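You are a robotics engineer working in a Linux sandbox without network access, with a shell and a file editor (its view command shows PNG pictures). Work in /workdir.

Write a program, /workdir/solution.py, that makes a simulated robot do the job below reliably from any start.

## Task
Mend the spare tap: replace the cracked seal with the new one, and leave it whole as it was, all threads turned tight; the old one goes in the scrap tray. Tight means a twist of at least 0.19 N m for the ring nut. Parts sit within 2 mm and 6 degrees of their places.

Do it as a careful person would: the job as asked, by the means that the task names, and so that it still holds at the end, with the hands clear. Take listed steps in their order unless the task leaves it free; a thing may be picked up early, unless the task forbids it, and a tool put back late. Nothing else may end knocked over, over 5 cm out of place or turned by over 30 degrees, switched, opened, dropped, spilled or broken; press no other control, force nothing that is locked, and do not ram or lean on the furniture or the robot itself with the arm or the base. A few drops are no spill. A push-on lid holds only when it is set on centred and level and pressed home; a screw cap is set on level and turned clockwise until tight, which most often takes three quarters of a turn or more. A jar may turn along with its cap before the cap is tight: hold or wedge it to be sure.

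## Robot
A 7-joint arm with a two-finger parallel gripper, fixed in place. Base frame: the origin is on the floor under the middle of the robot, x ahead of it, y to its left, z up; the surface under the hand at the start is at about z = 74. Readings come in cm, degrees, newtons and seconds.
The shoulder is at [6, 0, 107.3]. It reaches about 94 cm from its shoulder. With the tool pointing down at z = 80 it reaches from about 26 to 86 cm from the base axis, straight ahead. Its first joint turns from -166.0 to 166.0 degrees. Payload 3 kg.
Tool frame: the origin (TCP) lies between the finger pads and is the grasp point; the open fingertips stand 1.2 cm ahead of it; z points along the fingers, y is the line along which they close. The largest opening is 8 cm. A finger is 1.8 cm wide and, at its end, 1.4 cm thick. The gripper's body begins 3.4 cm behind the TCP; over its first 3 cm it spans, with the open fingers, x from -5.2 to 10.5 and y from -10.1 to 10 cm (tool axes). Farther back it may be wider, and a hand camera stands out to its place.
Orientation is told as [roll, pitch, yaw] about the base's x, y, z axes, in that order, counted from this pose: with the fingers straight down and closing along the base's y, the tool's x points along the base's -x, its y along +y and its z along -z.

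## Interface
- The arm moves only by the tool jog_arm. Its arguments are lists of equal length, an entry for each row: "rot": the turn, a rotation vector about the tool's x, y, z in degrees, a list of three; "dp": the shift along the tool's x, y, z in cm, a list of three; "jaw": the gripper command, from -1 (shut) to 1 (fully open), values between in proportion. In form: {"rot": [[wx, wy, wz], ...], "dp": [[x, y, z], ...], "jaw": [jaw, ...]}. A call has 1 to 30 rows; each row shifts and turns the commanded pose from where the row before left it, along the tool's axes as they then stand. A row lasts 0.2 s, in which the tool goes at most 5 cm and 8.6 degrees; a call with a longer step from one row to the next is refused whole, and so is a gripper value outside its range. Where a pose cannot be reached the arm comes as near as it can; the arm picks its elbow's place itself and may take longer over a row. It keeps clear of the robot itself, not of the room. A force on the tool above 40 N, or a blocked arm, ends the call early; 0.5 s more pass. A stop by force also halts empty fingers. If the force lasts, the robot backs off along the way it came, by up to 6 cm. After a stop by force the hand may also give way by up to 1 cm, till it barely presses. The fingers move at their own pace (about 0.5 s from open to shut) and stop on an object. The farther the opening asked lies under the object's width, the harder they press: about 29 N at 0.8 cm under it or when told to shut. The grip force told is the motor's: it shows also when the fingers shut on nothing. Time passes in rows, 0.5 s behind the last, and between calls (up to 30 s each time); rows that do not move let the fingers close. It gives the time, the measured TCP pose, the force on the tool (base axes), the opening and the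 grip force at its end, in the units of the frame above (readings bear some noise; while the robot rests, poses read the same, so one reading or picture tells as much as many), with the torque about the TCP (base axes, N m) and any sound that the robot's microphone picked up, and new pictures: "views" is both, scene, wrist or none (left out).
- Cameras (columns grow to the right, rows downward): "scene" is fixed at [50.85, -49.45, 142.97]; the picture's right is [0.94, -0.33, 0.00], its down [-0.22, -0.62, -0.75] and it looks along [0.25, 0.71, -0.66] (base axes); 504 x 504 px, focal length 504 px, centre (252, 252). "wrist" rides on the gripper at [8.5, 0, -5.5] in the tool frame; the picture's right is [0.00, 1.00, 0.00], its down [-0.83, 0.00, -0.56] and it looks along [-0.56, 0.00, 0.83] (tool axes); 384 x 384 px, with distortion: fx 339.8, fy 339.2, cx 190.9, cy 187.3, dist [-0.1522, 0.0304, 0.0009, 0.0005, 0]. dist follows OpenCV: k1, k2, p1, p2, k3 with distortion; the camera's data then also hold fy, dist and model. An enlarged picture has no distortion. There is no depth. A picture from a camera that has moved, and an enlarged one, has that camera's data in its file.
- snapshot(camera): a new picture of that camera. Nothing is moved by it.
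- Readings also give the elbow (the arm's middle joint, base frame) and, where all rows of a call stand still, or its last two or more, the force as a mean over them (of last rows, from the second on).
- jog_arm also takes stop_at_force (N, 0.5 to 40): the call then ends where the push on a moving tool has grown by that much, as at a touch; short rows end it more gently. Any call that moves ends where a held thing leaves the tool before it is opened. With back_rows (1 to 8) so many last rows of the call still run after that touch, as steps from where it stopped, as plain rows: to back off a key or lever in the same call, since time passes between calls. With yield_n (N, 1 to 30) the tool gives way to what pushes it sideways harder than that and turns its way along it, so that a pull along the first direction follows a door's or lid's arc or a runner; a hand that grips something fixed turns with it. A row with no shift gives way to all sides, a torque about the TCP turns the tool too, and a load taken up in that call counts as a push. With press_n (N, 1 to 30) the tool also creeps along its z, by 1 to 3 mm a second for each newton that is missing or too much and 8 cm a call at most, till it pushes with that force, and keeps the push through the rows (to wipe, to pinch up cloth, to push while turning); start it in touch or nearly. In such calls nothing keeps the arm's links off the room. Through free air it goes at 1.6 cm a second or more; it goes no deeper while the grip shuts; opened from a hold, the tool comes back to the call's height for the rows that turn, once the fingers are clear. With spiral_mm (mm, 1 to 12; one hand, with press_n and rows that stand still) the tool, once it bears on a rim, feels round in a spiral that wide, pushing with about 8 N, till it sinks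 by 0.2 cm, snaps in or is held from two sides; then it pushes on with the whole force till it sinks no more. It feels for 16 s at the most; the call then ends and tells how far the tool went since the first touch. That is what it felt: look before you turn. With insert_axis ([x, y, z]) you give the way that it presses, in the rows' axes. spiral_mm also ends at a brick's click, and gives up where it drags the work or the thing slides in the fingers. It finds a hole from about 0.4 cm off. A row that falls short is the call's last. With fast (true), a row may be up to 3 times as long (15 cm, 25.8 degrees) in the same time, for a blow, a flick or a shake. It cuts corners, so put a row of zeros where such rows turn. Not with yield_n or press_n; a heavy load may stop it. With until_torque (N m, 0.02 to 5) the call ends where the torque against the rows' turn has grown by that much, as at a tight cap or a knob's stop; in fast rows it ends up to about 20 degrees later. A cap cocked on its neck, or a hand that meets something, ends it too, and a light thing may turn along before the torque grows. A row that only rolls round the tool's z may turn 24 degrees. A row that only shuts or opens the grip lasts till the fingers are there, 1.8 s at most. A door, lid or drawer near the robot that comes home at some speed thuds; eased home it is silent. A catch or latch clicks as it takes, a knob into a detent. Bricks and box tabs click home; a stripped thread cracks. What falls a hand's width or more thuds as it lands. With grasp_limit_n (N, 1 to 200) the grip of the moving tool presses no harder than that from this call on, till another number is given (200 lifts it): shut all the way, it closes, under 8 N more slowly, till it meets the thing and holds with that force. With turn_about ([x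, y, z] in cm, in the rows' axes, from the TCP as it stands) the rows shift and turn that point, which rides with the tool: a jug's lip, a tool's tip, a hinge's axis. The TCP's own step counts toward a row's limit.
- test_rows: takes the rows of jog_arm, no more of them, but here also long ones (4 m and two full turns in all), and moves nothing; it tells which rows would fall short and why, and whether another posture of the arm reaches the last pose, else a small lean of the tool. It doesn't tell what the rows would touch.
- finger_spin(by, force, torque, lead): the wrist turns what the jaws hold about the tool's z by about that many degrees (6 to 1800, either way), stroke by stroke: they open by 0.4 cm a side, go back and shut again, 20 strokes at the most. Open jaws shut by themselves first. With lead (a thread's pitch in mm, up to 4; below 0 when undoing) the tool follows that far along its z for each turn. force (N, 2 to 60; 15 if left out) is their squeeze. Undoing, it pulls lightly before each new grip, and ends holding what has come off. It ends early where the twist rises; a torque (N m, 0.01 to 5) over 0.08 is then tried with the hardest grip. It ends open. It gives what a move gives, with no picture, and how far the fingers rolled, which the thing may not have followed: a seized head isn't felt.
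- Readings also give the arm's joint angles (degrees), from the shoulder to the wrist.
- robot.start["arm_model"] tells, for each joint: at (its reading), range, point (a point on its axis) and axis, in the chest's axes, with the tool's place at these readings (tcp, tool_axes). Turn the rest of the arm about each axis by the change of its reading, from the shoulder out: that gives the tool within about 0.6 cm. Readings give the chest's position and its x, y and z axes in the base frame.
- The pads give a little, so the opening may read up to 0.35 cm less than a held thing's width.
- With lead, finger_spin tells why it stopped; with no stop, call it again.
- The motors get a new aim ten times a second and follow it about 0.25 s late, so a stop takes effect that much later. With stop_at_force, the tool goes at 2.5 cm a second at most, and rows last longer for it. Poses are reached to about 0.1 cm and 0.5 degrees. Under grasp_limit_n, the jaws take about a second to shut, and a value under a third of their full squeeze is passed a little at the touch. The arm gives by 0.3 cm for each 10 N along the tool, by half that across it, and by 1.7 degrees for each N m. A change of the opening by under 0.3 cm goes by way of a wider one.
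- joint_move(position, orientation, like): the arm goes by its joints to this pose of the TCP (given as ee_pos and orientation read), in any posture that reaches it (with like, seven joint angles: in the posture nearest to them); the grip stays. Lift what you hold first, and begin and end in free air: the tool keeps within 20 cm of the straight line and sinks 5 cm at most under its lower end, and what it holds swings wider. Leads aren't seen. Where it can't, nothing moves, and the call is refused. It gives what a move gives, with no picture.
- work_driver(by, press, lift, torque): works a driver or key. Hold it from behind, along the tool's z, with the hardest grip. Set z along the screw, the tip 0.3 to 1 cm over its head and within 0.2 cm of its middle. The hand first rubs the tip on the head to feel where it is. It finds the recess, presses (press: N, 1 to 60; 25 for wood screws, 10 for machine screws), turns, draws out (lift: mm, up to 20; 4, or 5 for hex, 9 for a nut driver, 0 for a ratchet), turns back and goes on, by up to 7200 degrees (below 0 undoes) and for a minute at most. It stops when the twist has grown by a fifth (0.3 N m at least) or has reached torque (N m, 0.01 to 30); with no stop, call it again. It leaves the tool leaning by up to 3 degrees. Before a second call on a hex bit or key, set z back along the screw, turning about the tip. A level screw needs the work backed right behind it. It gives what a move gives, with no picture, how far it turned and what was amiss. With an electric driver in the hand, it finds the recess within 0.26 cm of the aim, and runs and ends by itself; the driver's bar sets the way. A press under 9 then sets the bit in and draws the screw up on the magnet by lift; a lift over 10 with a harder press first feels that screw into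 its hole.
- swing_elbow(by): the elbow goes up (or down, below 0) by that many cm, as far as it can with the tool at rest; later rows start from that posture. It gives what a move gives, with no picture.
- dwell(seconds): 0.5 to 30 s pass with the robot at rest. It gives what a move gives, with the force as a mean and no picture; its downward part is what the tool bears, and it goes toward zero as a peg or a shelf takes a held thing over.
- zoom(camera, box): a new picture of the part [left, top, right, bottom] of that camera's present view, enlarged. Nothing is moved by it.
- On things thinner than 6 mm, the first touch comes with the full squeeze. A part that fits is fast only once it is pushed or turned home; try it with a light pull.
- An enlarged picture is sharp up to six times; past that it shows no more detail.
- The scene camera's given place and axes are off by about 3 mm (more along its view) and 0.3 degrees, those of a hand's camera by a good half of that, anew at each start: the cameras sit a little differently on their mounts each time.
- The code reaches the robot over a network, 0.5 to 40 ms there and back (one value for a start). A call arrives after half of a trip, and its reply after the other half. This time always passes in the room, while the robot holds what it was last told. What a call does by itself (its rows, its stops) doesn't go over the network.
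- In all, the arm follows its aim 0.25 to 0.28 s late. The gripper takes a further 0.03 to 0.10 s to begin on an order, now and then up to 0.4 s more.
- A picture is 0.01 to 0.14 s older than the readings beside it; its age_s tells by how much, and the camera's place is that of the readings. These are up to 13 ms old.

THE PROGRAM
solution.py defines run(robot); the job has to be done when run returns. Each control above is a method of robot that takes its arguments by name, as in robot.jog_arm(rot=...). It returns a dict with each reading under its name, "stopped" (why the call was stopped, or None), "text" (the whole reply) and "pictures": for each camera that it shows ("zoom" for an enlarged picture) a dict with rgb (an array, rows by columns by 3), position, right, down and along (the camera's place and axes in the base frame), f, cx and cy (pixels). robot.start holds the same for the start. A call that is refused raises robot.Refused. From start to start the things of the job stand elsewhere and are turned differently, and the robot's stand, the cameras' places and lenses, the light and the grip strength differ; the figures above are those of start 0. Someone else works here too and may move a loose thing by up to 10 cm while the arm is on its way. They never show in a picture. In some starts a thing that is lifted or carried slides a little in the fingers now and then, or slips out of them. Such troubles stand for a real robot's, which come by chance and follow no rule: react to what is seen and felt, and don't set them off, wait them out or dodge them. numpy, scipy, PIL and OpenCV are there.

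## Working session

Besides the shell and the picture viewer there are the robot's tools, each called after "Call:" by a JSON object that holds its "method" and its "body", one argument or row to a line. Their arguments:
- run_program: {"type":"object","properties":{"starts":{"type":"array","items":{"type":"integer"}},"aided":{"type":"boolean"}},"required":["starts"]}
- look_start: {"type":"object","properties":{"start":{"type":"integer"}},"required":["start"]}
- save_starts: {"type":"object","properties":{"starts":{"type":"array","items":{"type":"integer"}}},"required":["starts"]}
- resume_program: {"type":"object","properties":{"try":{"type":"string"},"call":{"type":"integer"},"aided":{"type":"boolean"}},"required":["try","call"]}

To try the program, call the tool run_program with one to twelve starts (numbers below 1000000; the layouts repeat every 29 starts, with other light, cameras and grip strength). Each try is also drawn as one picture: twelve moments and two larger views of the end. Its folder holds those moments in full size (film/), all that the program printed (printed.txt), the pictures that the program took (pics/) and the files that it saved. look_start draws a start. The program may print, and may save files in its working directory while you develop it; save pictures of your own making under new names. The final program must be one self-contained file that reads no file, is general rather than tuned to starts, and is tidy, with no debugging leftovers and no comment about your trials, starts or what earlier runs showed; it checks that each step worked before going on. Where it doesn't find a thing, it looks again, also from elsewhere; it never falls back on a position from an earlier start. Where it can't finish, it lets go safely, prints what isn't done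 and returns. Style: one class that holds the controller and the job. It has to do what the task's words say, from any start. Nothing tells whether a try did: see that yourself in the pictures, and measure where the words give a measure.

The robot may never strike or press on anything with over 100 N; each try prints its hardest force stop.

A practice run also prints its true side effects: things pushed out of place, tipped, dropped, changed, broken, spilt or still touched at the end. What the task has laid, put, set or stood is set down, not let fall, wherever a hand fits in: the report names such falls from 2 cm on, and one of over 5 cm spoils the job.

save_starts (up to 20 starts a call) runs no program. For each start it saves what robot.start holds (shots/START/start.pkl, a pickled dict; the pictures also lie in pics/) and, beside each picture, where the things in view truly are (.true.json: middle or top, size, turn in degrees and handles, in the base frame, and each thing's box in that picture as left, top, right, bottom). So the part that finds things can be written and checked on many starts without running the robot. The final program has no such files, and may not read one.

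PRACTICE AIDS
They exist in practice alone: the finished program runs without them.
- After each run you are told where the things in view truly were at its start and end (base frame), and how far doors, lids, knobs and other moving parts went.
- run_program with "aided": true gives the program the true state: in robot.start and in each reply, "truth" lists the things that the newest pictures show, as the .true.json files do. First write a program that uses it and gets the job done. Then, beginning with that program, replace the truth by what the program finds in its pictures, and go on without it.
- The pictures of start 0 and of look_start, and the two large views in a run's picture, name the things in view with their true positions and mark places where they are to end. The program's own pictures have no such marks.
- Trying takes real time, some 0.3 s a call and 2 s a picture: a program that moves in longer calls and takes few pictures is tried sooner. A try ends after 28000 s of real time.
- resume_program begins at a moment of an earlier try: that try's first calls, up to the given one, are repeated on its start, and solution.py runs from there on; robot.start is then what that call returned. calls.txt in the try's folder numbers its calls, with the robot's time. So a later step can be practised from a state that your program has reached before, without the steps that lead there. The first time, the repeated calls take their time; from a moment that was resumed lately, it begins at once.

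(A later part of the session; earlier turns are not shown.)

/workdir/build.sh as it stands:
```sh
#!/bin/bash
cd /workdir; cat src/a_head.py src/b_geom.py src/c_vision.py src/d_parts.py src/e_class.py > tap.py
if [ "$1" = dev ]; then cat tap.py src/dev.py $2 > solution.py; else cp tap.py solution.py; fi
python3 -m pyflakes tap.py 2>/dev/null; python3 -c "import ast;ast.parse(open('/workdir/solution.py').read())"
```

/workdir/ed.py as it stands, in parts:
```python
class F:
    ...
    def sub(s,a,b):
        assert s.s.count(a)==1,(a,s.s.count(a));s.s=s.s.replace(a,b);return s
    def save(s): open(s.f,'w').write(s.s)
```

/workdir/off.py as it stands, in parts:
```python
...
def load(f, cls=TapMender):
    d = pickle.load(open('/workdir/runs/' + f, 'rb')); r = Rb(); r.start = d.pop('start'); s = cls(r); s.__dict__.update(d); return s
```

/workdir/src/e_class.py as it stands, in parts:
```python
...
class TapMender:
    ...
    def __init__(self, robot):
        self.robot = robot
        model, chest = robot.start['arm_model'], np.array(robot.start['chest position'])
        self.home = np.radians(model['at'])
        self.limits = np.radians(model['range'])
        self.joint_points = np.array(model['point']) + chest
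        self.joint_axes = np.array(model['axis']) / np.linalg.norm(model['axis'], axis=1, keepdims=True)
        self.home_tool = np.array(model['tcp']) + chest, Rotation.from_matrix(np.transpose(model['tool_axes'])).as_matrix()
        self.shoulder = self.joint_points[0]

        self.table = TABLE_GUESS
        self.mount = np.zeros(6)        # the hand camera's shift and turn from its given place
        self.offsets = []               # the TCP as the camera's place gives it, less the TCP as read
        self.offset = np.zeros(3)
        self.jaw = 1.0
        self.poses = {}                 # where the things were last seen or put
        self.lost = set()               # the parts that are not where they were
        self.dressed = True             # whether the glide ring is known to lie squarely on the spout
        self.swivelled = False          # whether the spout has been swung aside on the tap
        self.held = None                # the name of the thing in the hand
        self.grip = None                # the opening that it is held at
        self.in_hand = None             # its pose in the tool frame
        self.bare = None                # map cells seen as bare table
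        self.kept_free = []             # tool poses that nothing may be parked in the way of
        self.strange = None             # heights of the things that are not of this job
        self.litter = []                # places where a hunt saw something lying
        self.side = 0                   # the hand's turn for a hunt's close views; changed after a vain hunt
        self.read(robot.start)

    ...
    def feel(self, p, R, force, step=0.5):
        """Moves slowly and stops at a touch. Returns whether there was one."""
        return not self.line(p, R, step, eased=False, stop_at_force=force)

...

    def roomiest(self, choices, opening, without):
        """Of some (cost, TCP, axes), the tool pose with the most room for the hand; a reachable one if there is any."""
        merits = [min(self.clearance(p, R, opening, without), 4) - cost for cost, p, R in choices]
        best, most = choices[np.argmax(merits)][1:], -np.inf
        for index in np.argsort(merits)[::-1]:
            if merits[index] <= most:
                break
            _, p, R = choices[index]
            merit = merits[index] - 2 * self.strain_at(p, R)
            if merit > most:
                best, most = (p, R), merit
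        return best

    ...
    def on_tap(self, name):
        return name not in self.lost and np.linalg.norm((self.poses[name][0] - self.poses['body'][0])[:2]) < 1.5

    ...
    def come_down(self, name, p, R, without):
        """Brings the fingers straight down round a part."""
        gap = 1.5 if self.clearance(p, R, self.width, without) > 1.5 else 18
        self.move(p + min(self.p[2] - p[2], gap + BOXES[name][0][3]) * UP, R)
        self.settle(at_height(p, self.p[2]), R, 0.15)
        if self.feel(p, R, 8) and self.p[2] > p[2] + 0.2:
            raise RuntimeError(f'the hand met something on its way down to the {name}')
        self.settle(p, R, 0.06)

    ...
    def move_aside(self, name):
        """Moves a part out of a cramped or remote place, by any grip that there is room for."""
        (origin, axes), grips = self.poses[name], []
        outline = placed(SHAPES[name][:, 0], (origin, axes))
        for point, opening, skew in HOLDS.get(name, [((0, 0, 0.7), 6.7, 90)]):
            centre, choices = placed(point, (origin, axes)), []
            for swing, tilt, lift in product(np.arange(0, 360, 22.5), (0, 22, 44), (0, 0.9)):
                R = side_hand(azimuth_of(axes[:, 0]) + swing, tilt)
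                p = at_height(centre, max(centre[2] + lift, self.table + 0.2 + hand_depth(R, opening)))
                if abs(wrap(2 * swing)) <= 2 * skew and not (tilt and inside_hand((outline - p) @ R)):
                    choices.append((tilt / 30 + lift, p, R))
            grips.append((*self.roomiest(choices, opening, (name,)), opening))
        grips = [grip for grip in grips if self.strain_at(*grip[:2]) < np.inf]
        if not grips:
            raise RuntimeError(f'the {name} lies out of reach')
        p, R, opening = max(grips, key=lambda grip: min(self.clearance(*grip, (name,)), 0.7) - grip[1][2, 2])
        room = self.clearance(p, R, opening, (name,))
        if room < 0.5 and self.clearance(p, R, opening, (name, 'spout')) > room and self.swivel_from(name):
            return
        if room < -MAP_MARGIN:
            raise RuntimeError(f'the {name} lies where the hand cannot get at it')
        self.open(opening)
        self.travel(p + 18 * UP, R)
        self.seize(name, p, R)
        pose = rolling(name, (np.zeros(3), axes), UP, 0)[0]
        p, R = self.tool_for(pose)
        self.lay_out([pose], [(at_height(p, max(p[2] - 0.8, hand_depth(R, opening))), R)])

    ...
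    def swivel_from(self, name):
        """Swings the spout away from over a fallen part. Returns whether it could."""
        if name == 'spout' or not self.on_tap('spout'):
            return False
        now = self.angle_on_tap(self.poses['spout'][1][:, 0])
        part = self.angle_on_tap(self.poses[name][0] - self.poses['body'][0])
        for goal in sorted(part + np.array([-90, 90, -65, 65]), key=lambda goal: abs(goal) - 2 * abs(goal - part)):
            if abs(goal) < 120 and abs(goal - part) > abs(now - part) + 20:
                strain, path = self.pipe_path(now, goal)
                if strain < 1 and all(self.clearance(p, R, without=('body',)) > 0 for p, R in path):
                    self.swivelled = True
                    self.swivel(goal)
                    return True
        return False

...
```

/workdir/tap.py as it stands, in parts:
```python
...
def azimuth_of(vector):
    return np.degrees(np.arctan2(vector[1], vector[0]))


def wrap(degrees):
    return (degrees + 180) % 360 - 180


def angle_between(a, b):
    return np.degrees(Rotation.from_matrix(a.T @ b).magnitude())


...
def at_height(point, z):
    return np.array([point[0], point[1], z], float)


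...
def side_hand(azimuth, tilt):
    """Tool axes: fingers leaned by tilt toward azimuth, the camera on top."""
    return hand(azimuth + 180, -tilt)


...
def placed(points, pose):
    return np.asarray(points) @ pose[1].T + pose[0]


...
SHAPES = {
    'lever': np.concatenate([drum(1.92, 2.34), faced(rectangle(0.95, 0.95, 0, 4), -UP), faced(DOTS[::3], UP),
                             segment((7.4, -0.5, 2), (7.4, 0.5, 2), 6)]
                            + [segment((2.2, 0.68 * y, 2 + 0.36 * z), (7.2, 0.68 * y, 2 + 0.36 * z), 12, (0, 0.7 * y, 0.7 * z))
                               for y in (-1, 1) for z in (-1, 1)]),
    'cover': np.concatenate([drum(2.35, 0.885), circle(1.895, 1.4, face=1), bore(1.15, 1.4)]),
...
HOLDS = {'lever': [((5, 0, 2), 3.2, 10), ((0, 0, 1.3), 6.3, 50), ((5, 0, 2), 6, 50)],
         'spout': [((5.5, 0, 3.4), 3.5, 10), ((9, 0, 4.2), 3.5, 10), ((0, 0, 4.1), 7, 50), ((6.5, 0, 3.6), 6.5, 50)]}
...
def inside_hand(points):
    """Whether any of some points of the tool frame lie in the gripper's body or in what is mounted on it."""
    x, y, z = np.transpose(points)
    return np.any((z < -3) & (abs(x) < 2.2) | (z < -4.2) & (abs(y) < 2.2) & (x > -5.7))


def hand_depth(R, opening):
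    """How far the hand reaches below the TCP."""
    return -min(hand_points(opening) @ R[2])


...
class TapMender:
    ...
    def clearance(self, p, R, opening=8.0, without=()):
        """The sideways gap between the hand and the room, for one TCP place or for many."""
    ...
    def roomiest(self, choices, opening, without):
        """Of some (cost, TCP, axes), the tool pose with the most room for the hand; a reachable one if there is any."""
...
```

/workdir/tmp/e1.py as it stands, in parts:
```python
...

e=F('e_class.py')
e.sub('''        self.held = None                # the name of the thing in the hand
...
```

```bash
cd /workdir && cat off.py && ls runs/051_start1010 | grep st | tail -20; cat src/a_head.py; sed -n 1,249p src/d_parts.py
```

```text
import pickle, numpy as np, tap
from tap import *
np.set_printoptions(precision=2, suppress=True, linewidth=200)
class Rb: 
    Refused = KeyError
def load(f, cls=TapMender):
    d = pickle.load(open('/workdir/runs/' + f, 'rb')); r = Rb(); r.start = d.pop('start'); s = cls(r); s.__dict__.update(d); return s
st00_0.pkl
st01_34.pkl
st02_34.pkl
st03_55.pkl
st04_77.pkl
st05_280.pkl
st06_304.pkl
st07_335.pkl
st08_394.pkl
st09_427.pkl
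st09_465.pkl
st10_575.pkl
st10_656.pkl
st10_669.pkl
st10_682.pkl
st10_695.pkl
st10_708.pkl
st11_708.pkl
"""Mends the spare tap: strips it down to the cracked seal, swaps the seal and builds it up again.

Lengths are in cm, angles in degrees. A pose is a pair (origin, axes) in the base frame; a part's
origin is the middle of its underside and its x runs along its handle or pipe.
"""
from contextlib import suppress
from functools import partial
from itertools import product

import cv2
import numpy as np
from scipy.optimize import least_squares
from scipy.spatial.transform import Rotation

UP = np.array([0.0, 0.0, 1.0])
LEVEL = np.eye(3)
TOOL_DOWN = np.diag([-1.0, 1.0, -1.0])
CAMERA = np.array([8.5, 0.0, -5.5])             # the hand camera's place in the tool frame
SIGHT = np.array([-0.5627, 0.0, 0.8266])        # and the way it looks
TABLE_GUESS = 74.0
LEFTMOST = 85                                   # the bearing past which a raised hand nears the robot's mast
CELL = 0.5                                      # of the room map
MAP_MARGIN = 2.0                                # how much larger than life things may be on it
GRID = np.arange(-100, 110, CELL)
ATTEMPTS = 5                                    # at each step of the job


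# ---------------------------------------------------------------- the things of the job

# Heights over the table.
PLATE_TOP, STEM_TOP, DOTS_TOP = 1.2, 16.4, 17.62
LEVER_TOP, DOT_RADIUS, DOT_GAP = 2.78, 0.28, 1.0
PITCH = 0.15                                    # of the nut's thread
LEVER_SAG = 3.2                                 # how far its handle's weight tips it on the stem
STROKE = (-75, 165)                             # the hand's turns from the arm's bearing that bound a stroke
NUDGES = [(0, 0), (0.08, 0), (-0.08, 0), (0, 0.08), (0, -0.08), (0.17, 0), (-0.17, 0), (0, 0.17), (0, -0.17)]
TIGHT = 0.19                                    # N m
STIFFNESS = 67                                  # of the arm across the tool, N / cm

PLATE = rectangle(12, 16, PLATE_TOP - 0.1, 25)
STEM = rectangle(0.885, 0.885, STEM_TOP - 0.05, 10)
CORE = np.concatenate([STEM, circle(1.085, 13.92), circle(1.655, 12.82)])
TRAY = rectangle(12.5, 10.5, 2.3, 20)
RING = np.concatenate([circle(2.55, 0.94), circle(1.99, 0.91), circle(2.55, 0.055, 1), circle(2.0, 0.06, -1)])
DOT = circle(DOT_RADIUS, 0, 0, 24)
DOTS = np.concatenate([circle(DOT_RADIUS, LEVER_TOP, 0, 24, (0, side * DOT_GAP / 2)) for side in (-1, 1)])
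LEVER = np.concatenate([segment((2.8, side * y, z), (7, side * y, z), 8) for side in (-1, 1) for y, z in ((0.8, 2.02), (0.59, 2.37))]
                       + [segment((x, -0.5, z), (x, 0.5, z), 10) for x, z in ((7.51, 2.09), (7.3, 2.37))]
                       + [circle(1.92, 2.32, 0, 24), DOTS])
PIPE = np.concatenate([segment((3.5, y, 2.8), (12, y, 4.8), 12) for y in (-0.85, -0.6, 0.6, 0.85)])

# Edges of the parts that hold however they lie, and the attitudes in which they come to rest.
SHAPES = {
    'lever': np.concatenate([drum(1.92, 2.34), faced(rectangle(0.95, 0.95, 0, 4), -UP), faced(DOTS[::3], UP),
                             segment((7.4, -0.5, 2), (7.4, 0.5, 2), 6)]
                            + [segment((2.2, 0.68 * y, 2 + 0.36 * z), (7.2, 0.68 * y, 2 + 0.36 * z), 12, (0, 0.7 * y, 0.7 * z))
                               for y in (-1, 1) for z in (-1, 1)]),
    'cover': np.concatenate([drum(2.35, 0.885), circle(1.895, 1.4, face=1), bore(1.15, 1.4)]),
    'nut': np.concatenate([drum(2.31, 1.69), circle(1.225, 1.69, face=1), circle(1.93, 0, face=-1), circle(1.225, 1.3, face=-1)]),
    'spout': np.concatenate([drum(2.45, 5), bore(2.02, 5), rod((2.8, 0, 2.65), (12.3, 0, 5.05), 0.72, 32),
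                             rod((13.7, 0, 4), (13.7, 0, 0.2), 0.85, 10), circle(0.95, 0.1, 1, 16, (13.7, 0), -1)]),
    'glide ring': RING, 'old seal': RING, 'new seal': RING,
}
RESTS = {'lever': [(0, 0), (180, 0), (90, 9), (-90, 9)], 'spout': [(0, 0), (90, 6), (-90, 6)],
         'cover': [(0, 0), (180, 0), (90, 0)], 'nut': [(0, 0), (180, 0), (90, 0)]}

# How a part that lies upside down is turned over: the height of the point that is gripped, that point in
# the tool frame, and how far the hand leans, first back and then ahead.
TURNING = {'lever': (1.2, (0, 0, 0.3), 30, 75), 'cover': (0.45, (0.3, 0, 0.65), 33, 58), 'nut': (0.85, (0.3, 0, 0.65), 33, 58)}

# Places by which a part can be pinched however it lies: the middle, the opening, and by how
# many degrees the fingers may be turned from square to its handle or pipe.
HOLDS = {'lever': [((5, 0, 2), 3.2, 10), ((0, 0, 1.3), 6.3, 50), ((5, 0, 2), 6, 50)],
         'spout': [((5.5, 0, 3.4), 3.5, 10), ((9, 0, 4.2), 3.5, 10), ((0, 0, 4.1), 7, 50), ((6.5, 0, 3.6), 6.5, 50)]}

GREY = (-0.8, -0.4), (0.5, 0.04)

# seat: height of the underside on the tap; entry: where it first fits closely on the way down;
# grasp: the TCP in the part's frame; width, squeeze: opening and force of the grip;
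# edges: its outline on the table or tap, and held: as the hand camera sees it in the fingers;
# face: radius and height of the top; colour: bounds on that top's warmth and greenness;
# boxes: (from x, to x, half width, top) for the room map.
PARTS = {
    'lever': dict(seat=14.8, entry=16.1, grasp=(0, 0, 1.6), width=3.95, squeeze=25, held=LEVER,
                  edges=np.concatenate([circle(1.93, 2.34), circle(1.97, 0, 1)]), face=(1.4, 2.6), colour=GREY,
                  boxes=[(-2, 2, 2, 2.8), (0, 7.6, 0.8, 2.5)]),
    'cover': dict(seat=13.2, entry=14.0, grasp=(0, 0, 1.4), width=4.65, squeeze=20,
                  edges=np.concatenate([circle(1.895, 1.4), circle(1.15, 1.4), circle(2.35, 0.885, 1), circle(2.35, 0, 1)]),
                  face=(1.5, 1.4), colour=GREY, boxes=[(-2.4, 2.4, 2.4, 1.4)]),
    'nut': dict(seat=11.5, entry=12.8, grasp=(0, 0, 1.85), width=4.65, squeeze=25,
                edges=np.concatenate([circle(2.305, 1.68), circle(1.225, 1.69), circle(2.32, 0.01, 1)]),
                face=(1.8, 1.7), colour=((-0.4, 0.17), (4, 1)), boxes=[(-2.4, 2.4, 2.4, 1.7)]),
    'spout': dict(seat=5.5, entry=12.8, grasp=(5, 0, 3.8), width=1.87, squeeze=200,
                  edges=shifted(RING, 5 * UP), held=np.concatenate([shifted(RING, 5 * UP), circle(2.02, 0.05, 0, 60)]),
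                  face=(2.3, 6), colour=GREY, boxes=[(-2.6, 2.6, 2.6, 6), (0, 15, 1.2, 6.6)]),
    'glide ring': dict(grasp=(0, 0, 1.4), width=5.05, squeeze=12,
                       edges=RING, face=(2.3, 1), colour=GREY, boxes=[(-2.6, 2.6, 2.6, 1)]),
    'old seal': dict(seat=4.5, entry=12.8, grasp=(-0.21, 0, 1.68), width=5.05, squeeze=12,
                     edges=RING, face=(2.3, 1), colour=((0.1, -0.4), (1.6, 0.05)), boxes=[(-2.6, 2.6, 2.6, 1)]),
    'new seal': dict(seat=4.5, entry=12.8, grasp=(-0.21, 0, 1.68), width=5.05, squeeze=10,
                     edges=RING, face=(2.3, 1), colour=((-4, -0.4), (-0.55, 0.06)), boxes=[(-2.6, 2.6, 2.6, 1)]),
}
BOXES = dict({name: part['boxes'] for name, part in PARTS.items()},
             body=[(-6, 6, 8, PLATE_TOP), (-2.6, 2.6, 2.6, STEM_TOP)], tray=[(-6.6, 6.6, 5.6, 2.5)])

# Views of the lever's dots that tie the camera to the tool: the hand's turn from the arm's
# bearing, its lean outward and sideways, and the dots' place in the tool frame.
CALIBRATION_VIEWS = [(0, 10, 0, (-5, 0, 15)), (-50, 0, 0, (-7, 0, 6.5)), (-15, 25, 0, (5.5, 0, 8)),
                     (25, 5, 20, (1, 5, 7.5)), (65, 5, -20, (1, -5, 7.5)), (105, 25, 0, (-3, 0, 7)),
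                     (150, 0, 0, (5.5, 0, 7)), (130, 0, 0, (0, 0, 5.5))]


def find_dots(view, top, reach):
    """The places of the lever's red and blue dot, lying level within reach of top; or None."""
    reds, blues = [], []
    for pose in search_outline([view], DOT, (top, LEVEL), LEVEL, (reach, reach, 0, 0, 0, 0), (0.06,) * 6, 14):
        r, g, b = np.median(tint(view, pose[0] + 0.6 * DOT[:, 0]), axis=1)
        for spots, strength in ((reds, r - (g + b) / 2), (blues, b - (r + g) / 2)):
            if strength > 0.15:
                (centre, _), share = fit_outline([view], DOT, pose, LEVEL, (0.05, 0.05, 0, 0, 0, 0))
                if share > 0.6:
                    spots.append((share + min(strength, 0.6), centre))
    pairs = [(a + b, red, blue) for a, red in reds for b, blue in blues if abs(np.linalg.norm(red - blue) - DOT_GAP) < 0.15]
    return np.array(max(pairs, key=lambda pair: pair[0])[1:]) if pairs else None


def right_colour(name, view, points):
    """The share of the points at which the picture has the colour of a part's top."""
    r, g, b = tint(view, points)
    low, high = PARTS[name]['colour']
    colours = np.c_[r - b, g - (r + b) / 2]
    return np.mean(np.all((colours > low) & (colours < high), axis=1))


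def size_of(name):
    return np.ptp(SHAPES[name][:, 0, 0])


def best_match(name, views, starts, reach, least):
    """The pose of a part, if it is seen, from some guesses at its attitude and the place of its
    middle. reach is how far that may be off, across and up. It is taken to lie askew only if it must be."""
    shape, size = SHAPES[name], size_of(name)
    middle, step = (shape[:, 0].min(axis=0) + shape[:, 0].max(axis=0)) / 2 * (reach[1] == 0), 0.2 + size / 45
    pictures, fits = views + [silhouette(view) for view in views], []
    for place, axes in starts:
        edges = shifted(shape, -middle)
        pose = place - min(edges[:, 0] @ axes[2]) * UP, axes
        edges = edges[(edges[:, 2] @ axes[2] > 0.05) | ~edges[:, 2].any(axis=1)]
        spin = (size > 6 or abs(axes[2, 2]) < 0.5) * 150 * step / size
        pose = search_outline(pictures if reach[1] else pictures[::len(views)], edges[::3], pose, LEVEL,
                              (reach[0], reach[0], reach[1], 0, 0, spin and 180), (step, step, step, 0, 0, spin))[0]
        fits.append((*polish(pictures, edges, pose, (step, step, reach[1] and step, 0, 0, spin)), edges, spin))
    for _, level, edges, spin in fits[:] if max(fit[0] for fit in fits) < least + 0.08 else ():
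        score, pose = polish(pictures, edges, level, (step, step, 0.5, 45 / size, 45 / size, spin))
        if abs(lean_of(pose[1]) - lean_of(level[1])) < 35:
            fits.append((score - 0.05, pose))
    score, (place, axes) = max(fits, key=lambda fit: fit[0])[:2]
    pose = place - axes @ middle, axes
    colour = max(right_colour(name, view, face_of(name, pose)) for view in views)      # one view may be all glare
    if score > least and (size > 6 or abs(axes[2, 2]) < 0.5 or colour > 0.4):
        return pose


def face_of(name, pose):
    return placed(circle(*PARTS[name]['face'])[:, 0], pose)


def rolling(name, pose, axis, angle):
    """The poses that a part goes through as it is tipped over its lowest edge on a floor at height 0."""
    hull, (origin, axes), poses = SHAPES[name][:, 0], pose, []
    count = int(np.ceil(max(angle, 0) / 8))
    for _ in range(count + 1):
        origin = at_height(origin, -min(hull @ axes[2]))
        poses.append((origin, axes))
        edge, step = min(placed(hull, (origin, axes)), key=lambda point: point[2]), turn_about(axis, angle / max(count, 1))
        origin, axes = edge + step @ (origin - edge), step @ axes
    return poses


def unhidden(edges, view, pose, tap):
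    """Those edge samples of a part that the bare core of the tap does not hide."""
    points = edges[:, 0] @ pose[1].T + pose[0]
    rays = view['origin'] - points
    path = points - tap + np.linspace(0.3, 13, 60)[:, None, None] * rays / rays[:, 2:]
    radius = np.select([path[..., 2] < z for z in (12.8, 14, STEM_TOP)], (1.95, 1.08, 0.6))
    return edges[np.all(np.linalg.norm(path[..., :2], axis=-1) >= radius, axis=0)]


def hand_points(opening):
    """Points on the skin of the fingers, gripper body, camera and wrist, in the tool frame."""
    half = opening / 2
    points = [(x, side * y, z) for x in (-0.9, 0.9) for side in (-1, 1)
              for y, z in ((half, 1.2), (half + 1.4, 1.2), (half + 1.6, -0.6), (half + 2.6, -2.5))]
    points += [(side * x, y, z) for side in (-1, 1) for y in np.linspace(-10, 10, 11) for x, z in ((1.7, -3.3), (3, -9))]
    points += [(x, y, z) for y in (-1.6, 1.6)
               for x, z in ((-2.9, -4.5), (-5.2, -4.5), (-5.2, -8.4), (5, -7.5), (7.5, -6.2), (9.3, -4.9), (11, -7.1))]
    points += [(r * np.cos(a), r * np.sin(a), z) for r, z in ((5, -13), (6, -18), (7, -24))
               for a in np.arange(8) * np.pi / 4]
    return np.array(points, float)


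def inside_hand(points):
    """Whether any of some points of the tool frame lie in the gripper's body or in what is mounted on it."""
    x, y, z = np.transpose(points)
    return np.any((z < -3) & (abs(x) < 2.2) | (z < -4.2) & (abs(y) < 2.2) & (x > -5.7))


def hand_depth(R, opening):
    """How far the hand reaches below the TCP."""
    return -min(hand_points(opening) @ R[2])


def corners_of(name, pose, margin=0.0):
    """The corners of each of a thing's boxes."""
    return [placed([(x, y, z) for x in (start - margin, end + margin) for y in (-half - margin, half + margin) for z in (0, top)], pose)
            for start, end, half, top in BOXES[name]]


def footprint(name):
    """Points that cover a thing's ground plan, in its own frame."""
    return np.array([(x, y, 0.0) for start, end, half, _ in BOXES[name]
                     for x in np.linspace(start, end, 2 + int((end - start) / 2.5)) for y in (-half, 0, half)])


def depth_of(name, axes):
    """How far a round part in that attitude reaches below its origin."""
    return BOXES[name][0][2] * np.sin(np.radians(lean_of(axes)))


def cells(points):
    """Room map indices of points."""
    index = np.clip(np.round((np.asarray(points)[..., :2] - GRID[0]) / CELL).astype(int), 0, len(GRID) - 1)
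    return index[..., 0], index[..., 1]


def fill_hull(image, points, value):
    rows, columns = cells(points)
    patch = cv2.fillConvexPoly(np.zeros(image.shape, np.uint8), cv2.convexHull(np.c_[columns, rows].astype(np.int32)), 1)
    return np.where(patch > 0, np.maximum(image, value), image)


def distance_from(mask):
    """Signed distance of each map cell from the masked ones."""
    outside, inside = (cv2.distanceTransform(m.astype(np.uint8), cv2.DIST_L2, 5) for m in (~mask, mask))
    return np.clip(outside - inside, -200, 200) * CELL


def to_map(view, image, z):
    """An image of the view's size, laid on the room map at height z."""
    points = np.stack(np.broadcast_arrays(GRID[:, None], GRID[None, :], z), axis=-1)
    ahead = (points - view['origin']) @ view['axes'][:, 2] > 1
    return sample(image, project(view, points)) * ahead


def best_rectangles(mask, bare, length, width, count):
    """Centres, turns and scores of the rectangles that the mask fills and the bare table surrounds."""
    mask, bare = mask[::2, ::2].astype(np.float32), bare[::2, ::2].astype(np.float32)
    offsets = np.stack(np.meshgrid(*[np.arange(-15, 16) * 2 * CELL] * 2, indexing='ij'), axis=-1)
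    angles, scores = np.arange(0, 180, 6), []

    def mean_over(image, kernel):
        return cv2.filter2D(image, -1, (kernel / kernel.sum()).astype(np.float32))

    for angle in angles:
        beyond = np.max(abs(offsets @ turn('z', angle)[:2, :2]) - [length / 2, width / 2], axis=-1)
        filled = mean_over(mask, np.clip(0.5 - beyond, 0, 1)) - mean_over(mask, (beyond > 0.3) & (beyond < 2.5))
        scores.append(filled * (0.2 + mean_over(bare, (beyond > 1) & (beyond < 5))))
    x, y = np.meshgrid(GRID[::2], GRID[::2], indexing='ij')
    scores, found = np.array(scores) * (np.hypot(x, y) < 95), []
    for _ in range(count):
        k, i, j = np.unravel_index(scores.argmax(), scores.shape)
        found.append((np.array([x[i, j], y[i, j]]), angles[k], scores[k, i, j]))
        scores *= np.hypot(x - x[i, j], y - y[i, j]) > 10
    return found
```

```bash
cd /workdir && awk '$1>=1033 && $1<=1090' runs/051_start1010/log.txt | cut -c1-220; cat src/b_geom.py; cat src/dev.py
```

```text
1033.2     match cover [88, 89] 0.38/0 0.34/180 0.26/90 0.38/2 0.35/175 0.42/114 o078
1033.2    examine cover [60.25 34.5  74.  ] True [63.32 35.27 74.  ] az 0.0 lean 0 TRUE [63.4, 35.2, 74.7] yaw 4.0 tilt 0 [74.0, 75.4] [7.0s]
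1033.2   hunt cover [63.32 35.27 74.  ] az 0.0 TRUE [63.4, 35.2, 74.7] yaw 4.0 tilt 0 [74.0, 75.4] [7.3s]
1057.1     STOP [63.53 35.45 82.  ] [-0.7, -1.1, 1.8] [-0.03, 0.03, 0.0] 6.69 stopped in row 26: the force on the tool changed by as much as was ask
1057.1     !! seize RuntimeError('the hand met something on its way down to the cover')
1057.1    !! move_aside RuntimeError('the hand met something on its way down to the cover')
1057.1   !! put_on RuntimeError('the hand met something on its way down to the cover')
1059.5  clear_hand  
1062.9   fit o079 v90 90 [63.31 22.22 74.  ] az 95.8 lean 0.0 share 0.95
1062.9   fit o080 v91 40 [63.27 22.22 74.  ] az 95.8 lean 0.0 share 0.90
1062.9  inspect_tap [63.27 22.22 74.  ] az 95.8 TRUE [63.4, 22.2, 82.2] yaw -174.0 tilt 0 [74.0, 90.4] 
1081.5     STOP [63.45 35.35 82.01] [-0.1, -0.2, 1.6] [0.01, 0.05, 0.03] 6.68 stopped in row 26: the force on the tool changed by as much as was ask
1081.5     !! seize RuntimeError('the hand met something on its way down to the cover')
1081.5    !! move_aside RuntimeError('the hand met something on its way down to the cover')
1081.5   !! put_on RuntimeError('the hand met something on its way down to the cover')
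1084.1  clear_hand  
1087.3   fit o081 v92 90 [63.32 22.22 74.  ] az 95.7 lean 0.0 share 0.93
1087.3   fit o082 v93 40 [63.29 22.22 74.  ] az 95.7 lean 0.0 share 0.90
1087.3  inspect_tap [63.29 22.22 74.  ] az 95.7 TRUE [63.4, 22.2, 82.2] yaw -174.0 tilt 0 [74.0, 90.4] 
# ---------------------------------------------------------------- geometry

def turn(axis, degrees):
    return Rotation.from_euler(axis, degrees, degrees=True).as_matrix()


def turn_about(axis, degrees):
    return Rotation.from_rotvec(degrees * np.asarray(axis), degrees=True).as_matrix()


def heading(azimuth):
    return turn('z', azimuth)[:, 0]


def azimuth_of(vector):
    return np.degrees(np.arctan2(vector[1], vector[0]))


def wrap(degrees):
    return (degrees + 180) % 360 - 180


def angle_between(a, b):
    return np.degrees(Rotation.from_matrix(a.T @ b).magnitude())


def lean_of(axes):
    """How far a part's own z is from upright, in degrees."""
    return np.degrees(np.arccos(np.clip(axes[2, 2], -1, 1)))


def at_height(point, z):
    return np.array([point[0], point[1], z], float)


def hand(azimuth, tilt=0.0):
    """Tool axes: fingers down, leaned by tilt toward azimuth, the camera on the other side."""
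    return turn('z', azimuth) @ turn('y', -tilt) @ TOOL_DOWN


def side_hand(azimuth, tilt):
    """Tool axes: fingers leaned by tilt toward azimuth, the camera on top."""
    return hand(azimuth + 180, -tilt)


def displaced(pose, frame, change):
    """A pose (origin, axes) shifted by change[:3] and turned by change[3:] along frame's axes."""
    spin = Rotation.from_rotvec(change[..., 3:] @ frame.T, degrees=True).as_matrix()
    return pose[0] + change[..., :3] @ frame.T, spin @ pose[1]


def placed(points, pose):
    return np.asarray(points) @ pose[1].T + pose[0]


def unit(vectors):
    return vectors / (np.linalg.norm(vectors, axis=-1, keepdims=True) + 1e-9)


def circle(radius, z, wall=0, count=40, centre=(0, 0), face=0):
    """Edge samples (point, tangent, facing, bulge). An edge of an outer (1) or inner (-1) wall,
    or of an upper (1) or lower (-1) face, shows only where that faces the camera."""
    a = np.linspace(0, 2 * np.pi, count, endpoint=False)
    out = np.c_[np.cos(a), np.sin(a), 0 * a]
    return np.stack([out * radius + [*centre, z], np.cross(UP, out), unit(out * wall + face * UP), 0 * out], axis=1)


def segment(a, b, count, facing=(0, 0, 0), bulge=0):
    a, b = np.array(a, float), np.array(b, float)
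    points = a + np.outer((np.arange(count) + 0.5) / count, b - a)
    return np.stack([points, 0 * points + unit(b - a), 0 * points + facing, 0 * points + bulge], axis=1)


def shifted(edges, shift):
    return edges + np.outer((1, 0, 0, 0), shift)


def faced(edges, facing):
    return edges + np.outer((0, 0, 1, 0), facing)


def rod(a, b, radius, count):
    """The two skylines of a round rod: its axis, bulged to either side as the camera sees it."""
    return np.concatenate([segment(a, b, count, bulge=side * radius) for side in (-1, 1)])


def drum(radius, top):
    """The rims and skylines of a cylinder."""
    return np.concatenate([circle(radius, 0, 1, face=-1), circle(radius, top, 1, face=1),
                           rod((0, 0, 0), (0, 0, top), 0.93 * radius, round(2 * top))])


def bore(radius, top):
    return np.concatenate([circle(radius, 0, face=-1), circle(radius, top, face=1)])


def rectangle(length, width, z, count, wall=0):
    corners = [np.array([x * length / 2, y * width / 2, z]) for x, y in ((1, 1), (-1, 1), (-1, -1), (1, -1))]
    return np.concatenate([segment(a, b, count, wall * np.cross(b - a, UP) / np.linalg.norm(b - a))
                           for a, b in zip(corners, corners[1:] + corners[:1])])




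# ================= dev instrumentation (never part of the final file)
import pickle as _pk, time as _tm
from PIL import Image as _Im
np.set_printoptions(precision=2, suppress=True, linewidth=200)
_S = dict(n=0, me=None, log=open('log.txt', 'w'), depth=0)
def L(*a):
    me = _S['me']
    print('%6.1f' % (me.reply['time_s'] if me else 0), ' ' * _S['depth'], *a, file=_S['log'], flush=True)
_fit = fit_outline
def fit_outline(views, edges, pose, frame, spread):
    out, share = _fit(views, edges, pose, frame, spread)
    if edges is DOT: return out, share
    v = views[0]; _S['k'] = _S.get('k', 0) + 1
    im = cv2.resize(v['rgb'], None, fx=1.5, fy=1.5, interpolation=cv2.INTER_CUBIC); px, n, sh = outline_pixels(v, edges, out)
    for u in px[sh]: cv2.circle(im, tuple(((u + .5) * 1.5 - .5).round().astype(int).tolist()), 1, (255, 255, 0), -1)
    _Im.fromarray(im).save('o%03d.jpg' % _S['k'], quality=88)
    L('fit o%03d v%s' % (_S['k'], v.get('id')), len(edges), out[0], 'az %.1f lean %.1f share %.2f' % (azimuth_of(out[1][:, 0]), lean_of(out[1]), share))
    return out, share
_pol = polish
def polish(views, edges, pose, spread):
    score, out = _pol(views, edges, pose, spread)
    _S.setdefault('pol', []).append('%.2f/%.0f' % (score, lean_of(out[1])))
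    return score, out
_bm = best_match
def best_match(name, views, *a):
    _S['pol'] = []; out = _bm(name, views, *a)
    if out:
        for v in views:
            _S['k'] = _S.get('k', 0) + 1
            im = cv2.resize(v['rgb'], None, fx=1.5, fy=1.5, interpolation=cv2.INTER_CUBIC); px, n, sh = outline_pixels(v, SHAPES[name], out)
            for u in px[sh]: cv2.circle(im, tuple(((u + .5) * 1.5 - .5).round().astype(int).tolist()), 1, (255, 255, 0), -1)
            _Im.fromarray(im).save('o%03d.jpg' % _S['k'], quality=88)
    L('match', name, [v.get('id') for v in views], ' '.join(_S['pol']), 'o%03d' % _S['k'] if out else '')
    return out
NAMES = {'lever': 'tap lever', 'cover': 'cover ring', 'nut': 'ring nut', 'spout': 'tap spout', 'glide ring': 'glide ring', 'old seal': 'cracked seal', 'new seal': 'new seal', 'body': 'tap body', 'tray': 'scrap'}
class Counter:
    def __init__(s, r): s._r = r; s.n = 0; s.start = r.start; s.Refused = r.Refused
    def __getattr__(s, k):
        f = getattr(s._r, k)
        def g(**a):
            s.n += 1; return f(**a)
        return g
RESUME = None   # (state file) written at the start of each step
LAST = 99; VERBOSE = False; PATCH = lambda s: None
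class Dev(TapMender):
    def __init__(s, robot):
        s.truth = {}; s.first = 0
        if RESUME:
            d = _pk.load(open(RESUME, 'rb')); new = robot.start; robot = Counter(robot); robot.start = d.pop('start'); robot.n = d.pop('ncall')
            super().__init__(robot); _S['me'] = s; s.__dict__.update(d); s.read(new if 'ee_pos' in new else s.reply); PATCH(s)
        else:
            super().__init__(Counter(robot)); _S['me'] = s
    def steps(s):
        def w(i, f):
            done = []
            def g():
                if not done:
                    done.append(1); _S['i'] = i; s.save(i)
                f()
            return g
        return [(t, w(i, f)) for i, (t, f) in enumerate(super().steps())][s.first:LAST + 1]
    def save(s, i):
        d = {k: v for k, v in s.__dict__.items() if k not in ('robot', 'calibration')}; d.update(first=i, ncall=s.robot.n, start=s.robot.start)
        _pk.dump(d, open('st%02d_%d.pkl' % (i, s.robot.n), 'wb'))
    def read(s, reply):
        new = reply is not getattr(s, 'reply', None)
        super().read(reply)
        t = reply.get('truth')
        if t is not None:
            for x in (t.get('things', t) if isinstance(t, dict) else t): s.truth[x['name']] = x
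        if new and reply.get('stopped'): L('STOP', s.p, reply['contact_force'], reply['torque'], s.width, reply['stopped'][:70])
        if new and reply.get('sound'): L('SOUND', reply['sound'])
    def work(s):
        try: super().work()
        finally: s.save(_S['i'] + 1)
    def hand_view(s, reply, kind):
        t = reply.get('truth')
        if t is not None:
            for x in (t.get('things', t) if isinstance(t, dict) else t): s.truth[x['name']] = x
        v = super().hand_view(reply, kind); _S['n'] += 1; v['id'] = _S['n']
        _pk.dump(dict(v, tcp=s.p, R=s.R, poses=dict(s.poses), held=s.held, in_hand=s.in_hand, table=s.table, truth=dict(s.truth), mount=s.mount), open('v%03d.pkl' % _S['n'], 'wb'))
        return v
    def settle(s, p, R, within=0.05):
        n = s.robot.n; e = []
        mv = s.move
        def m2(*a, **k):
            mv(*a, **k); e.append((s.p - p).round(2).tolist())
        s.move = m2; e0 = (s.p - p).round(2).tolist()
        try: super().settle(p, R, within)
        finally: del s.move
        if e and VERBOSE: L('settle', e0, e)
    def tr(s, name):
        x = s.truth.get(NAMES[name])
        return '' if not x else 'TRUE %s yaw %s tilt %s %s' % (x.get('centre', x.get('top')), x['yaw'], x.get('tilt'), x.get('foot_top_z', ''))
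def _wrap(name, after):
    f = getattr(TapMender, name)
    def g(s, *a, **k):
        t0 = _tm.process_time(); _S['depth'] += 1
        try: r = f(s, *a, **k)
        except Exception as e:
            L('!!', name, repr(e)[:120]); raise
        finally: _S['depth'] -= 1
        m = after(s, r, *a, **k)
        if m is not None: L(name, m, '[%.1fs]' % (_tm.process_time() - t0) if _tm.process_time() - t0 > 1.5 and name not in ('take_off', 'put_on') else '')
        return r
    setattr(Dev, name, g)
_P = lambda p: '%s az %.1f' % (p[0], azimuth_of(p[1][:, 0]))
_H = lambda s: '%s pitch %.1f w %.2f' % (s.in_hand[0], np.degrees(np.arctan2(s.in_hand[1][0, 2], -s.in_hand[1][2, 2])), s.width)
_Q = lambda s: np.degrees(s.joints).round().astype(int).tolist()
def _map(s, r):
    h = s.heights(); im = np.stack([np.clip(h * 12, 0, 255), s.bare * 90, (h > 0) * 120], -1).astype(np.uint8)
    for p, R in s.kept_free: im[cells(hand_points(8) @ R.T + p)] = 255
    _Im.fromarray(im[::-1, ::-1]).save('map%03d.png' % _S['n'])
    return [(p.round(1).tolist(), round(wrap(azimuth_of(R[:, 2]) - s.bearing(p)))) for p, R in s.kept_free]
for _n, _a in dict(
    calibrate=lambda s, r: 'mount %s table %.2f offset %s body %s %s' % (s.mount, s.table, s.offset, _P(s.poses['body']), s.tr('body')),
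    plan_room=_map, parking_place=lambda s, r: (_map(s, r) and None, _P(r), 'clear %.1f' % s.clearance(*s.tool_for(r)))[1:],
    inspect_tap=lambda s, r, *a: _P(s.poses['body']) + ' ' + s.tr('body'),
    confirm=lambda s, r, n: '%s %s %s %s' % (n, r, _P(s.poses[n]), s.tr(n)),
    hunt=lambda s, r, n: '%s %s %s' % (n, _P(s.poses[n]), s.tr(n)),
    seen_on_tap=lambda s, r, n: '%s %s %s dz %.2f %s' % (n, r, _P(s.poses[n]), s.poses[n][0][2] - s.seat(n)[0][2], s.tr(n)),
    grasp=lambda s, r, n, p, R, w: '%s err %s F %s %s q %s clear %.1f' % (n, s.p - p, s.reply['contact_force'], _H(s), _Q(s), s.clearance(p, R, s.opening(n), w)),
    measure_hold=lambda s, r, **k: '%s %s %s -> %s %s' % (s.held, k, _H(s), s.held_pose()[0], s.tr(s.held)),
    lower_onto_tap=lambda s, r, *a: '%s F %s q %s' % (s.held_pose()[0], s.reply['contact_force'], _Q(s)),
    press_home=lambda s, r, *a: '%s F %s' % (s.held_pose()[0], s.reply['contact_force']),
    give_way=lambda s, r: '%s %s F %s' % (r, s.p, s.reply.get('mean force')),
    turn_nut=lambda s, r, a, f, **k: '%.0f z %.2f tcp %s F %s T %s q3 %d' % (a, s.poses['nut'][0][2], s.p, s.reply['contact_force'], s.reply['torque'][2], _Q(s)[2]),
    nut_is_free=lambda s, r: r, follow_tray=lambda s, r: '%.1f %s %s' % (r, _P(s.poses['tray']), s.tr('tray')),
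    swing_over=lambda s, r, *a: None if r else 'FAILED', swing=lambda s, r, p, R, q: None if r else 'REFUSED %s' % np.degrees(q).round(), clear_mast=lambda s, r: '%s %s' % (s.p, _Q(s)), release=lambda s, r, *a: '%s %s' % (r, s.poses[r][0]),
    new_things=lambda s, r, v: 'v%d %s' % (v['id'], [x.round(1).tolist() for x in r]),
    examine=lambda s, r, n, sp, *a: '%s %s %s %s lean %.0f %s' % (n, sp, r, _P(s.poses[n]), lean_of(s.poses[n][1]), s.tr(n)),
    caught_on_tap=lambda s, r, n, v: '%s %s %s lean %.0f %s' % (n, r, _P(s.poses[n]), lean_of(s.poses[n][1]), s.tr(n)),
    seize=lambda s, r, n, p, R: '%s w %.2f tcp %s F %s q %s' % (n, s.width, s.p, s.reply['contact_force'], _Q(s)),
    swivel=lambda s, r, g: '%.0f now %.1f %s q %s' % (g, s.angle_on_tap(s.poses['spout'][1][:, 0]), s.tr('spout'), _Q(s)), swivel_from=lambda s, r, n: r,
    rise=lambda s, r, z: 'SHORT %.1f of %.1f q %s' % (s.p[2], z, _Q(s)) if s.p[2] < z - 0.5 else None,
    turn_over=lambda s, r, n: n, topple=lambda s, r, n: n, move_aside=lambda s, r, n: n, lay_out=lambda s, r, *a: '%s' % s.p, fetch_glide_ring=lambda s, r: '',
    dress_spout=lambda s, r: '%s %s' % (s.dressed, s.tr('glide ring')), squeeze=lambda s, r, f: '%s w %.2f' % (f, s.width) if VERBOSE else None,
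    take_off=lambda s, r, n: n + ' =====', put_on=lambda s, r, n: n + ' =====', scrap_old_seal=lambda s, r: '=====', fit_new_seal=lambda s, r: '=====', clear_hand=lambda s, r: s.save(_S['i']) or '',
).items(): _wrap(_n, _a)
def run(robot):
    Dev(robot).work()
```

```bash
cd /workdir && ./build.sh && cat > tmp/q.py <<'E'
import sys; sys.path.insert(0,'/workdir')
from off import *
s = load('051_start1010/st10_656.pkl')
name='cover'
print(s.poses[name][0], s.poses['spout'][0], azimuth_of(s.poses['spout'][1][:,0]), s.lost)
(origin, axes), grips = s.poses[name], []
outline = placed(SHAPES[name][:, 0], (origin, axes))
for point, opening, skew in HOLDS.get(name, [((0, 0, 0.7), 6.7, 90)]):
    centre, choices = placed(point, (origin, axes)), []
    for swing, tilt, lift in product(np.arange(0, 360, 22.5), (0, 22, 44), (0, 0.9)):
        R = side_hand(azimuth_of(axes[:, 0]) + swing, tilt)
        p = at_height(centre, max(centre[2] + lift, s.table + 0.2 + hand_depth(R, opening)))
        if abs(wrap(2 * swing)) <= 2 * skew and not (tilt and inside_hand((outline - p) @ R)):
            choices.append((tilt / 30 + lift, p, R))
    p,R = s.roomiest(choices, opening, (name,))
    print(p, R, s.clearance(p,R,opening,(name,)), s.clearance(p,R,opening,(name,'spout')))
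    for c,p,R in choices[::2]: print(c, round(azimuth_of(R[:,0])), s.clearance(p,R,opening,(name,)), s.clearance(p,R,opening,(name,'spout')))
E
python3 tmp/q.py
```

```text
[63.32 35.27 74.  ] [63.25 22.28 79.66] 94.08381170710359 set()
[63.32 35.27 75.4 ] [[-0. -1.  0.]
 [-1.  0.  0.]
 [ 0.  0. -1.]] -1.0 -1.0
0.0 0 -1.5 0.5
0.7333333333333333 0 -1.59845 0.5
1.4666666666666666 0 -1.5 1.0
0.0 22 -1.5 -0.5
0.7333333333333333 22 -1.5 -1.5
1.4666666666666666 22 -1.79845 -1.0
0.0 45 -1.5 2.8969
0.7333333333333333 45 -1.5 0.5
1.4666666666666666 45 -2.1 -1.79845
0.0 68 -1.59845 3.59845
0.7333333333333333 68 -1.5 -1.09845
1.4666666666666666 68 -2.0 -2.0
0.0 90 -1.0 5.0
0.7333333333333333 90 -2.1969 -2.1969
1.4666666666666666 90 -2.59845 -2.59845
0.0 113 -1.5 4.5
0.7333333333333333 113 -1.5 -1.4
1.4666666666666666 113 -2.0 -2.0
0.0 135 -1.5 2.4984498
0.7333333333333333 135 -1.59845 -0.5
1.4666666666666666 135 -2.4984498 -1.79845
0.0 158 -1.5 0.5
0.7333333333333333 158 -1.5 -1.0
1.4666666666666666 158 -1.79845 -1.0
0.0 180 -1.5 0.5
0.7333333333333333 180 -1.5 0.5
1.4666666666666666 180 -1.5 0.5
0.0 -158 -1.5 -0.5
0.7333333333333333 -158 -1.0 1.79845
1.4666666666666666 -158 -1.5 2.0
0.0 -135 -1.5 2.8969
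0.7333333333333333 -135 -1.4 2.5
1.4666666666666666 -135 -1.0 2.5
0.0 -112 -1.59845 -0.5
0.7333333333333333 -112 -1.5 2.6969
1.4666666666666666 -112 -1.0 3.1969
0.0 -90 -1.0 -1.0
0.7333333333333333 -90 -1.0 2.5
1.4666666666666666 -90 -1.0 4.5
0.0 -68 -1.5 0.5
0.7333333333333333 -68 -1.5 2.5
1.4666666666666666 -68 -1.59845 4.0
0.0 -45 -1.5 2.4984498
0.7333333333333333 -45 -1.09845 2.8969
1.4666666666666666 -45 -1.5 2.8969
0.0 -23 -1.5 0.5
0.7333333333333333 -23 -1.5 1.59845
1.4666666666666666 -23 -1.5 2.0
```

```bash
cd /workdir && cat > tmp/e.py <<'E'
from ed import F
f = F('e_class.py')
f.sub("""        if room < 0.5 and self.clearance(p, R, opening, (name, 'spout')) > room and self.swivel_from(name):
""", """        if room < 0.5 and self.swivel_from(name):
""")
f.sub("""        if name == 'spout' or not self.on_tap('spout'):
            return False
""", """        gap = np.linalg.norm((self.poses[name][0] - placed((9, 0, 0), self.poses['spout']))[:2])
        if name == 'spout' or not self.on_tap('spout') or gap > 12:
            return False
""")
f.sub("""        merits = [min(self.clearance(p, R, opening, without), 4) - cost for cost, p, R in choices]
""", """        merits = [min(self.clearance(p, R, opening, without), 4) - cost - 1.5 * self.balks_at(p, R) for cost, p, R in choices]
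""")
f.sub("""    def roomiest(self, choices, opening, without):
""", """    def balks_at(self, p, R):
        \"\"\"How often the hand has met something on its way down to much the same pose.\"\"\"
        return sum(np.linalg.norm(p - place) < 2 and angle_between(R, axes) < 12 for place, axes in self.balks)

    def roomiest(self, choices, opening, without):
""")
f.sub("""        if self.feel(p, R, 8) and self.p[2] > p[2] + 0.2:
""", """        if self.feel(p, R, 8) and self.p[2] > p[2] + 0.2:
            self.balks.append((p, R))
""")
f.sub("""        self.strange = None             #""", """        self.balks = []                 # tool poses that the hand could not come down to
        self.strange = None             #""")
f.save()
E
PYTHONPATH=.:$PYTHONPATH python3 tmp/e.py && grep -n "balks" src/e_class.py && cat res.sh && ./res.sh 051_start1010/st10_656.pkl 99
```

```text
31:        self.balks = []                 # tool poses that the hand could not come down to
323:    def balks_at(self, p, R):
325:        return sum(np.linalg.norm(p - place) < 2 and angle_between(R, axes) < 12 for place, axes in self.balks)
329:        merits = [min(self.clearance(p, R, opening, without), 4) - cost - 1.5 * self.balks_at(p, R) for cost, p, R in choices]
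715:            self.balks.append((p, R))
#!/bin/bash
# res.sh statefile [LAST] [extra]
cd /workdir; echo "RESUME='/workdir/runs/$1'; LAST=${2:-99}; VERBOSE=${V:-False}" > tmp/x.py; [ -n "$3" ] && cat $3 >> tmp/x.py; ./build.sh dev tmp/x.py
```

Call:
{"method": "resume_program", "body": {
  "try": "051_start1010",
  "call": 656,
  "aided": true
}}

```text
start 1010: the program ran to its end; ended at 1223 s after 113 calls; force stops 0; side effects: none; picture: runs/052_start1010/film.png
truly, at the start (base frame, cm): tap body middle [63.4, 22.2, 82.2], turned -174.0 degrees; new seal middle [59.0, -11.7, 74.5], turned -4.0 degrees; tap spout middle [62.7, 28.4, 82.7], turned -174.0 degrees; glide ring middle [63.4, 22.3, 85.0], turned -174.0 degrees; cover ring middle [63.4, 22.2, 87.9], turned -174.0 degrees; tap lever middle [63.1, 25.0, 90.0], turned -174.0 degrees; ring nut middle [63.4, 22.2, 86.4], turned -174.0 degrees; cracked seal middle [63.4, 22.2, 79.0], turned -174.0 degrees; scrap top [70.2, 0.1, 74.4], turned -97.0 degrees
truly, at the end (base frame, cm): tap body middle [63.4, 22.2, 82.2], turned -174.0 degrees; new seal middle [63.4, 22.2, 79.0], turned 126.0 degrees; tap spout middle [62.7, 28.4, 82.7], turned -174.0 degrees; glide ring middle [63.4, 22.2, 85.0], turned -174.0 degrees; cover ring middle [63.3, 22.3, 87.9], turned 4.0 degrees; tap lever middle [63.0, 25.0, 90.0], turned -174.0 degrees; ring nut middle [63.4, 22.2, 86.4], turned 173.0 degrees; cracked seal middle [69.5, 1.0, 74.9], turned 179.0 degrees; scrap top [70.1, 0.1, 74.4], turned -97.0 degrees; scrap tray middle [70.1, 0.1, 75.2], turned -97.0 degrees; leaflet middle [99.7, 9.6, 87.3], turned -90.0 degrees
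The tap is whole again with its new seal, and the old seal lies in the tray.
```

```bash
cd /workdir && ls runs/044_start1004 runs/044_start1007 | head -40; cat runs/044_start1004/printed.txt runs/044_start1009/printed.txt runs/044_start1007/printed.txt; du -sh runs; df -h . | tail -1
```

```text
runs/044_start1004:
calls.txt
film
film.png
pics
printed.txt
solution.py

runs/044_start1007:
calls.txt
film
film.png
pics
printed.txt
solution.py
Trying to put back the lever: the lever left the fingers
The tap is whole again with its new seal, and the old seal lies in the tray.
Trying to fit the new seal: the fingers shut to 0.1 cm instead of on the new seal
Trying to put back the cover: the cover left the fingers
The tap is whole again with its new seal, and the old seal lies in the tray.
Trying to take off the lever: the lever left the fingers
Trying to take off the lever: the lever is not to be seen
Trying to take off the lever: the lever is not to be seen
Trying to take off the lever: the lever is not to be seen
Not done: take off the lever; take off the cover; take off the nut; take off the spout; put the old seal in the tray; fit the new seal; put back the spout; put back the nut; put back the cover; put back the lever
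14G	runs
/dev/vda        252G   16G   66G  20% /
```

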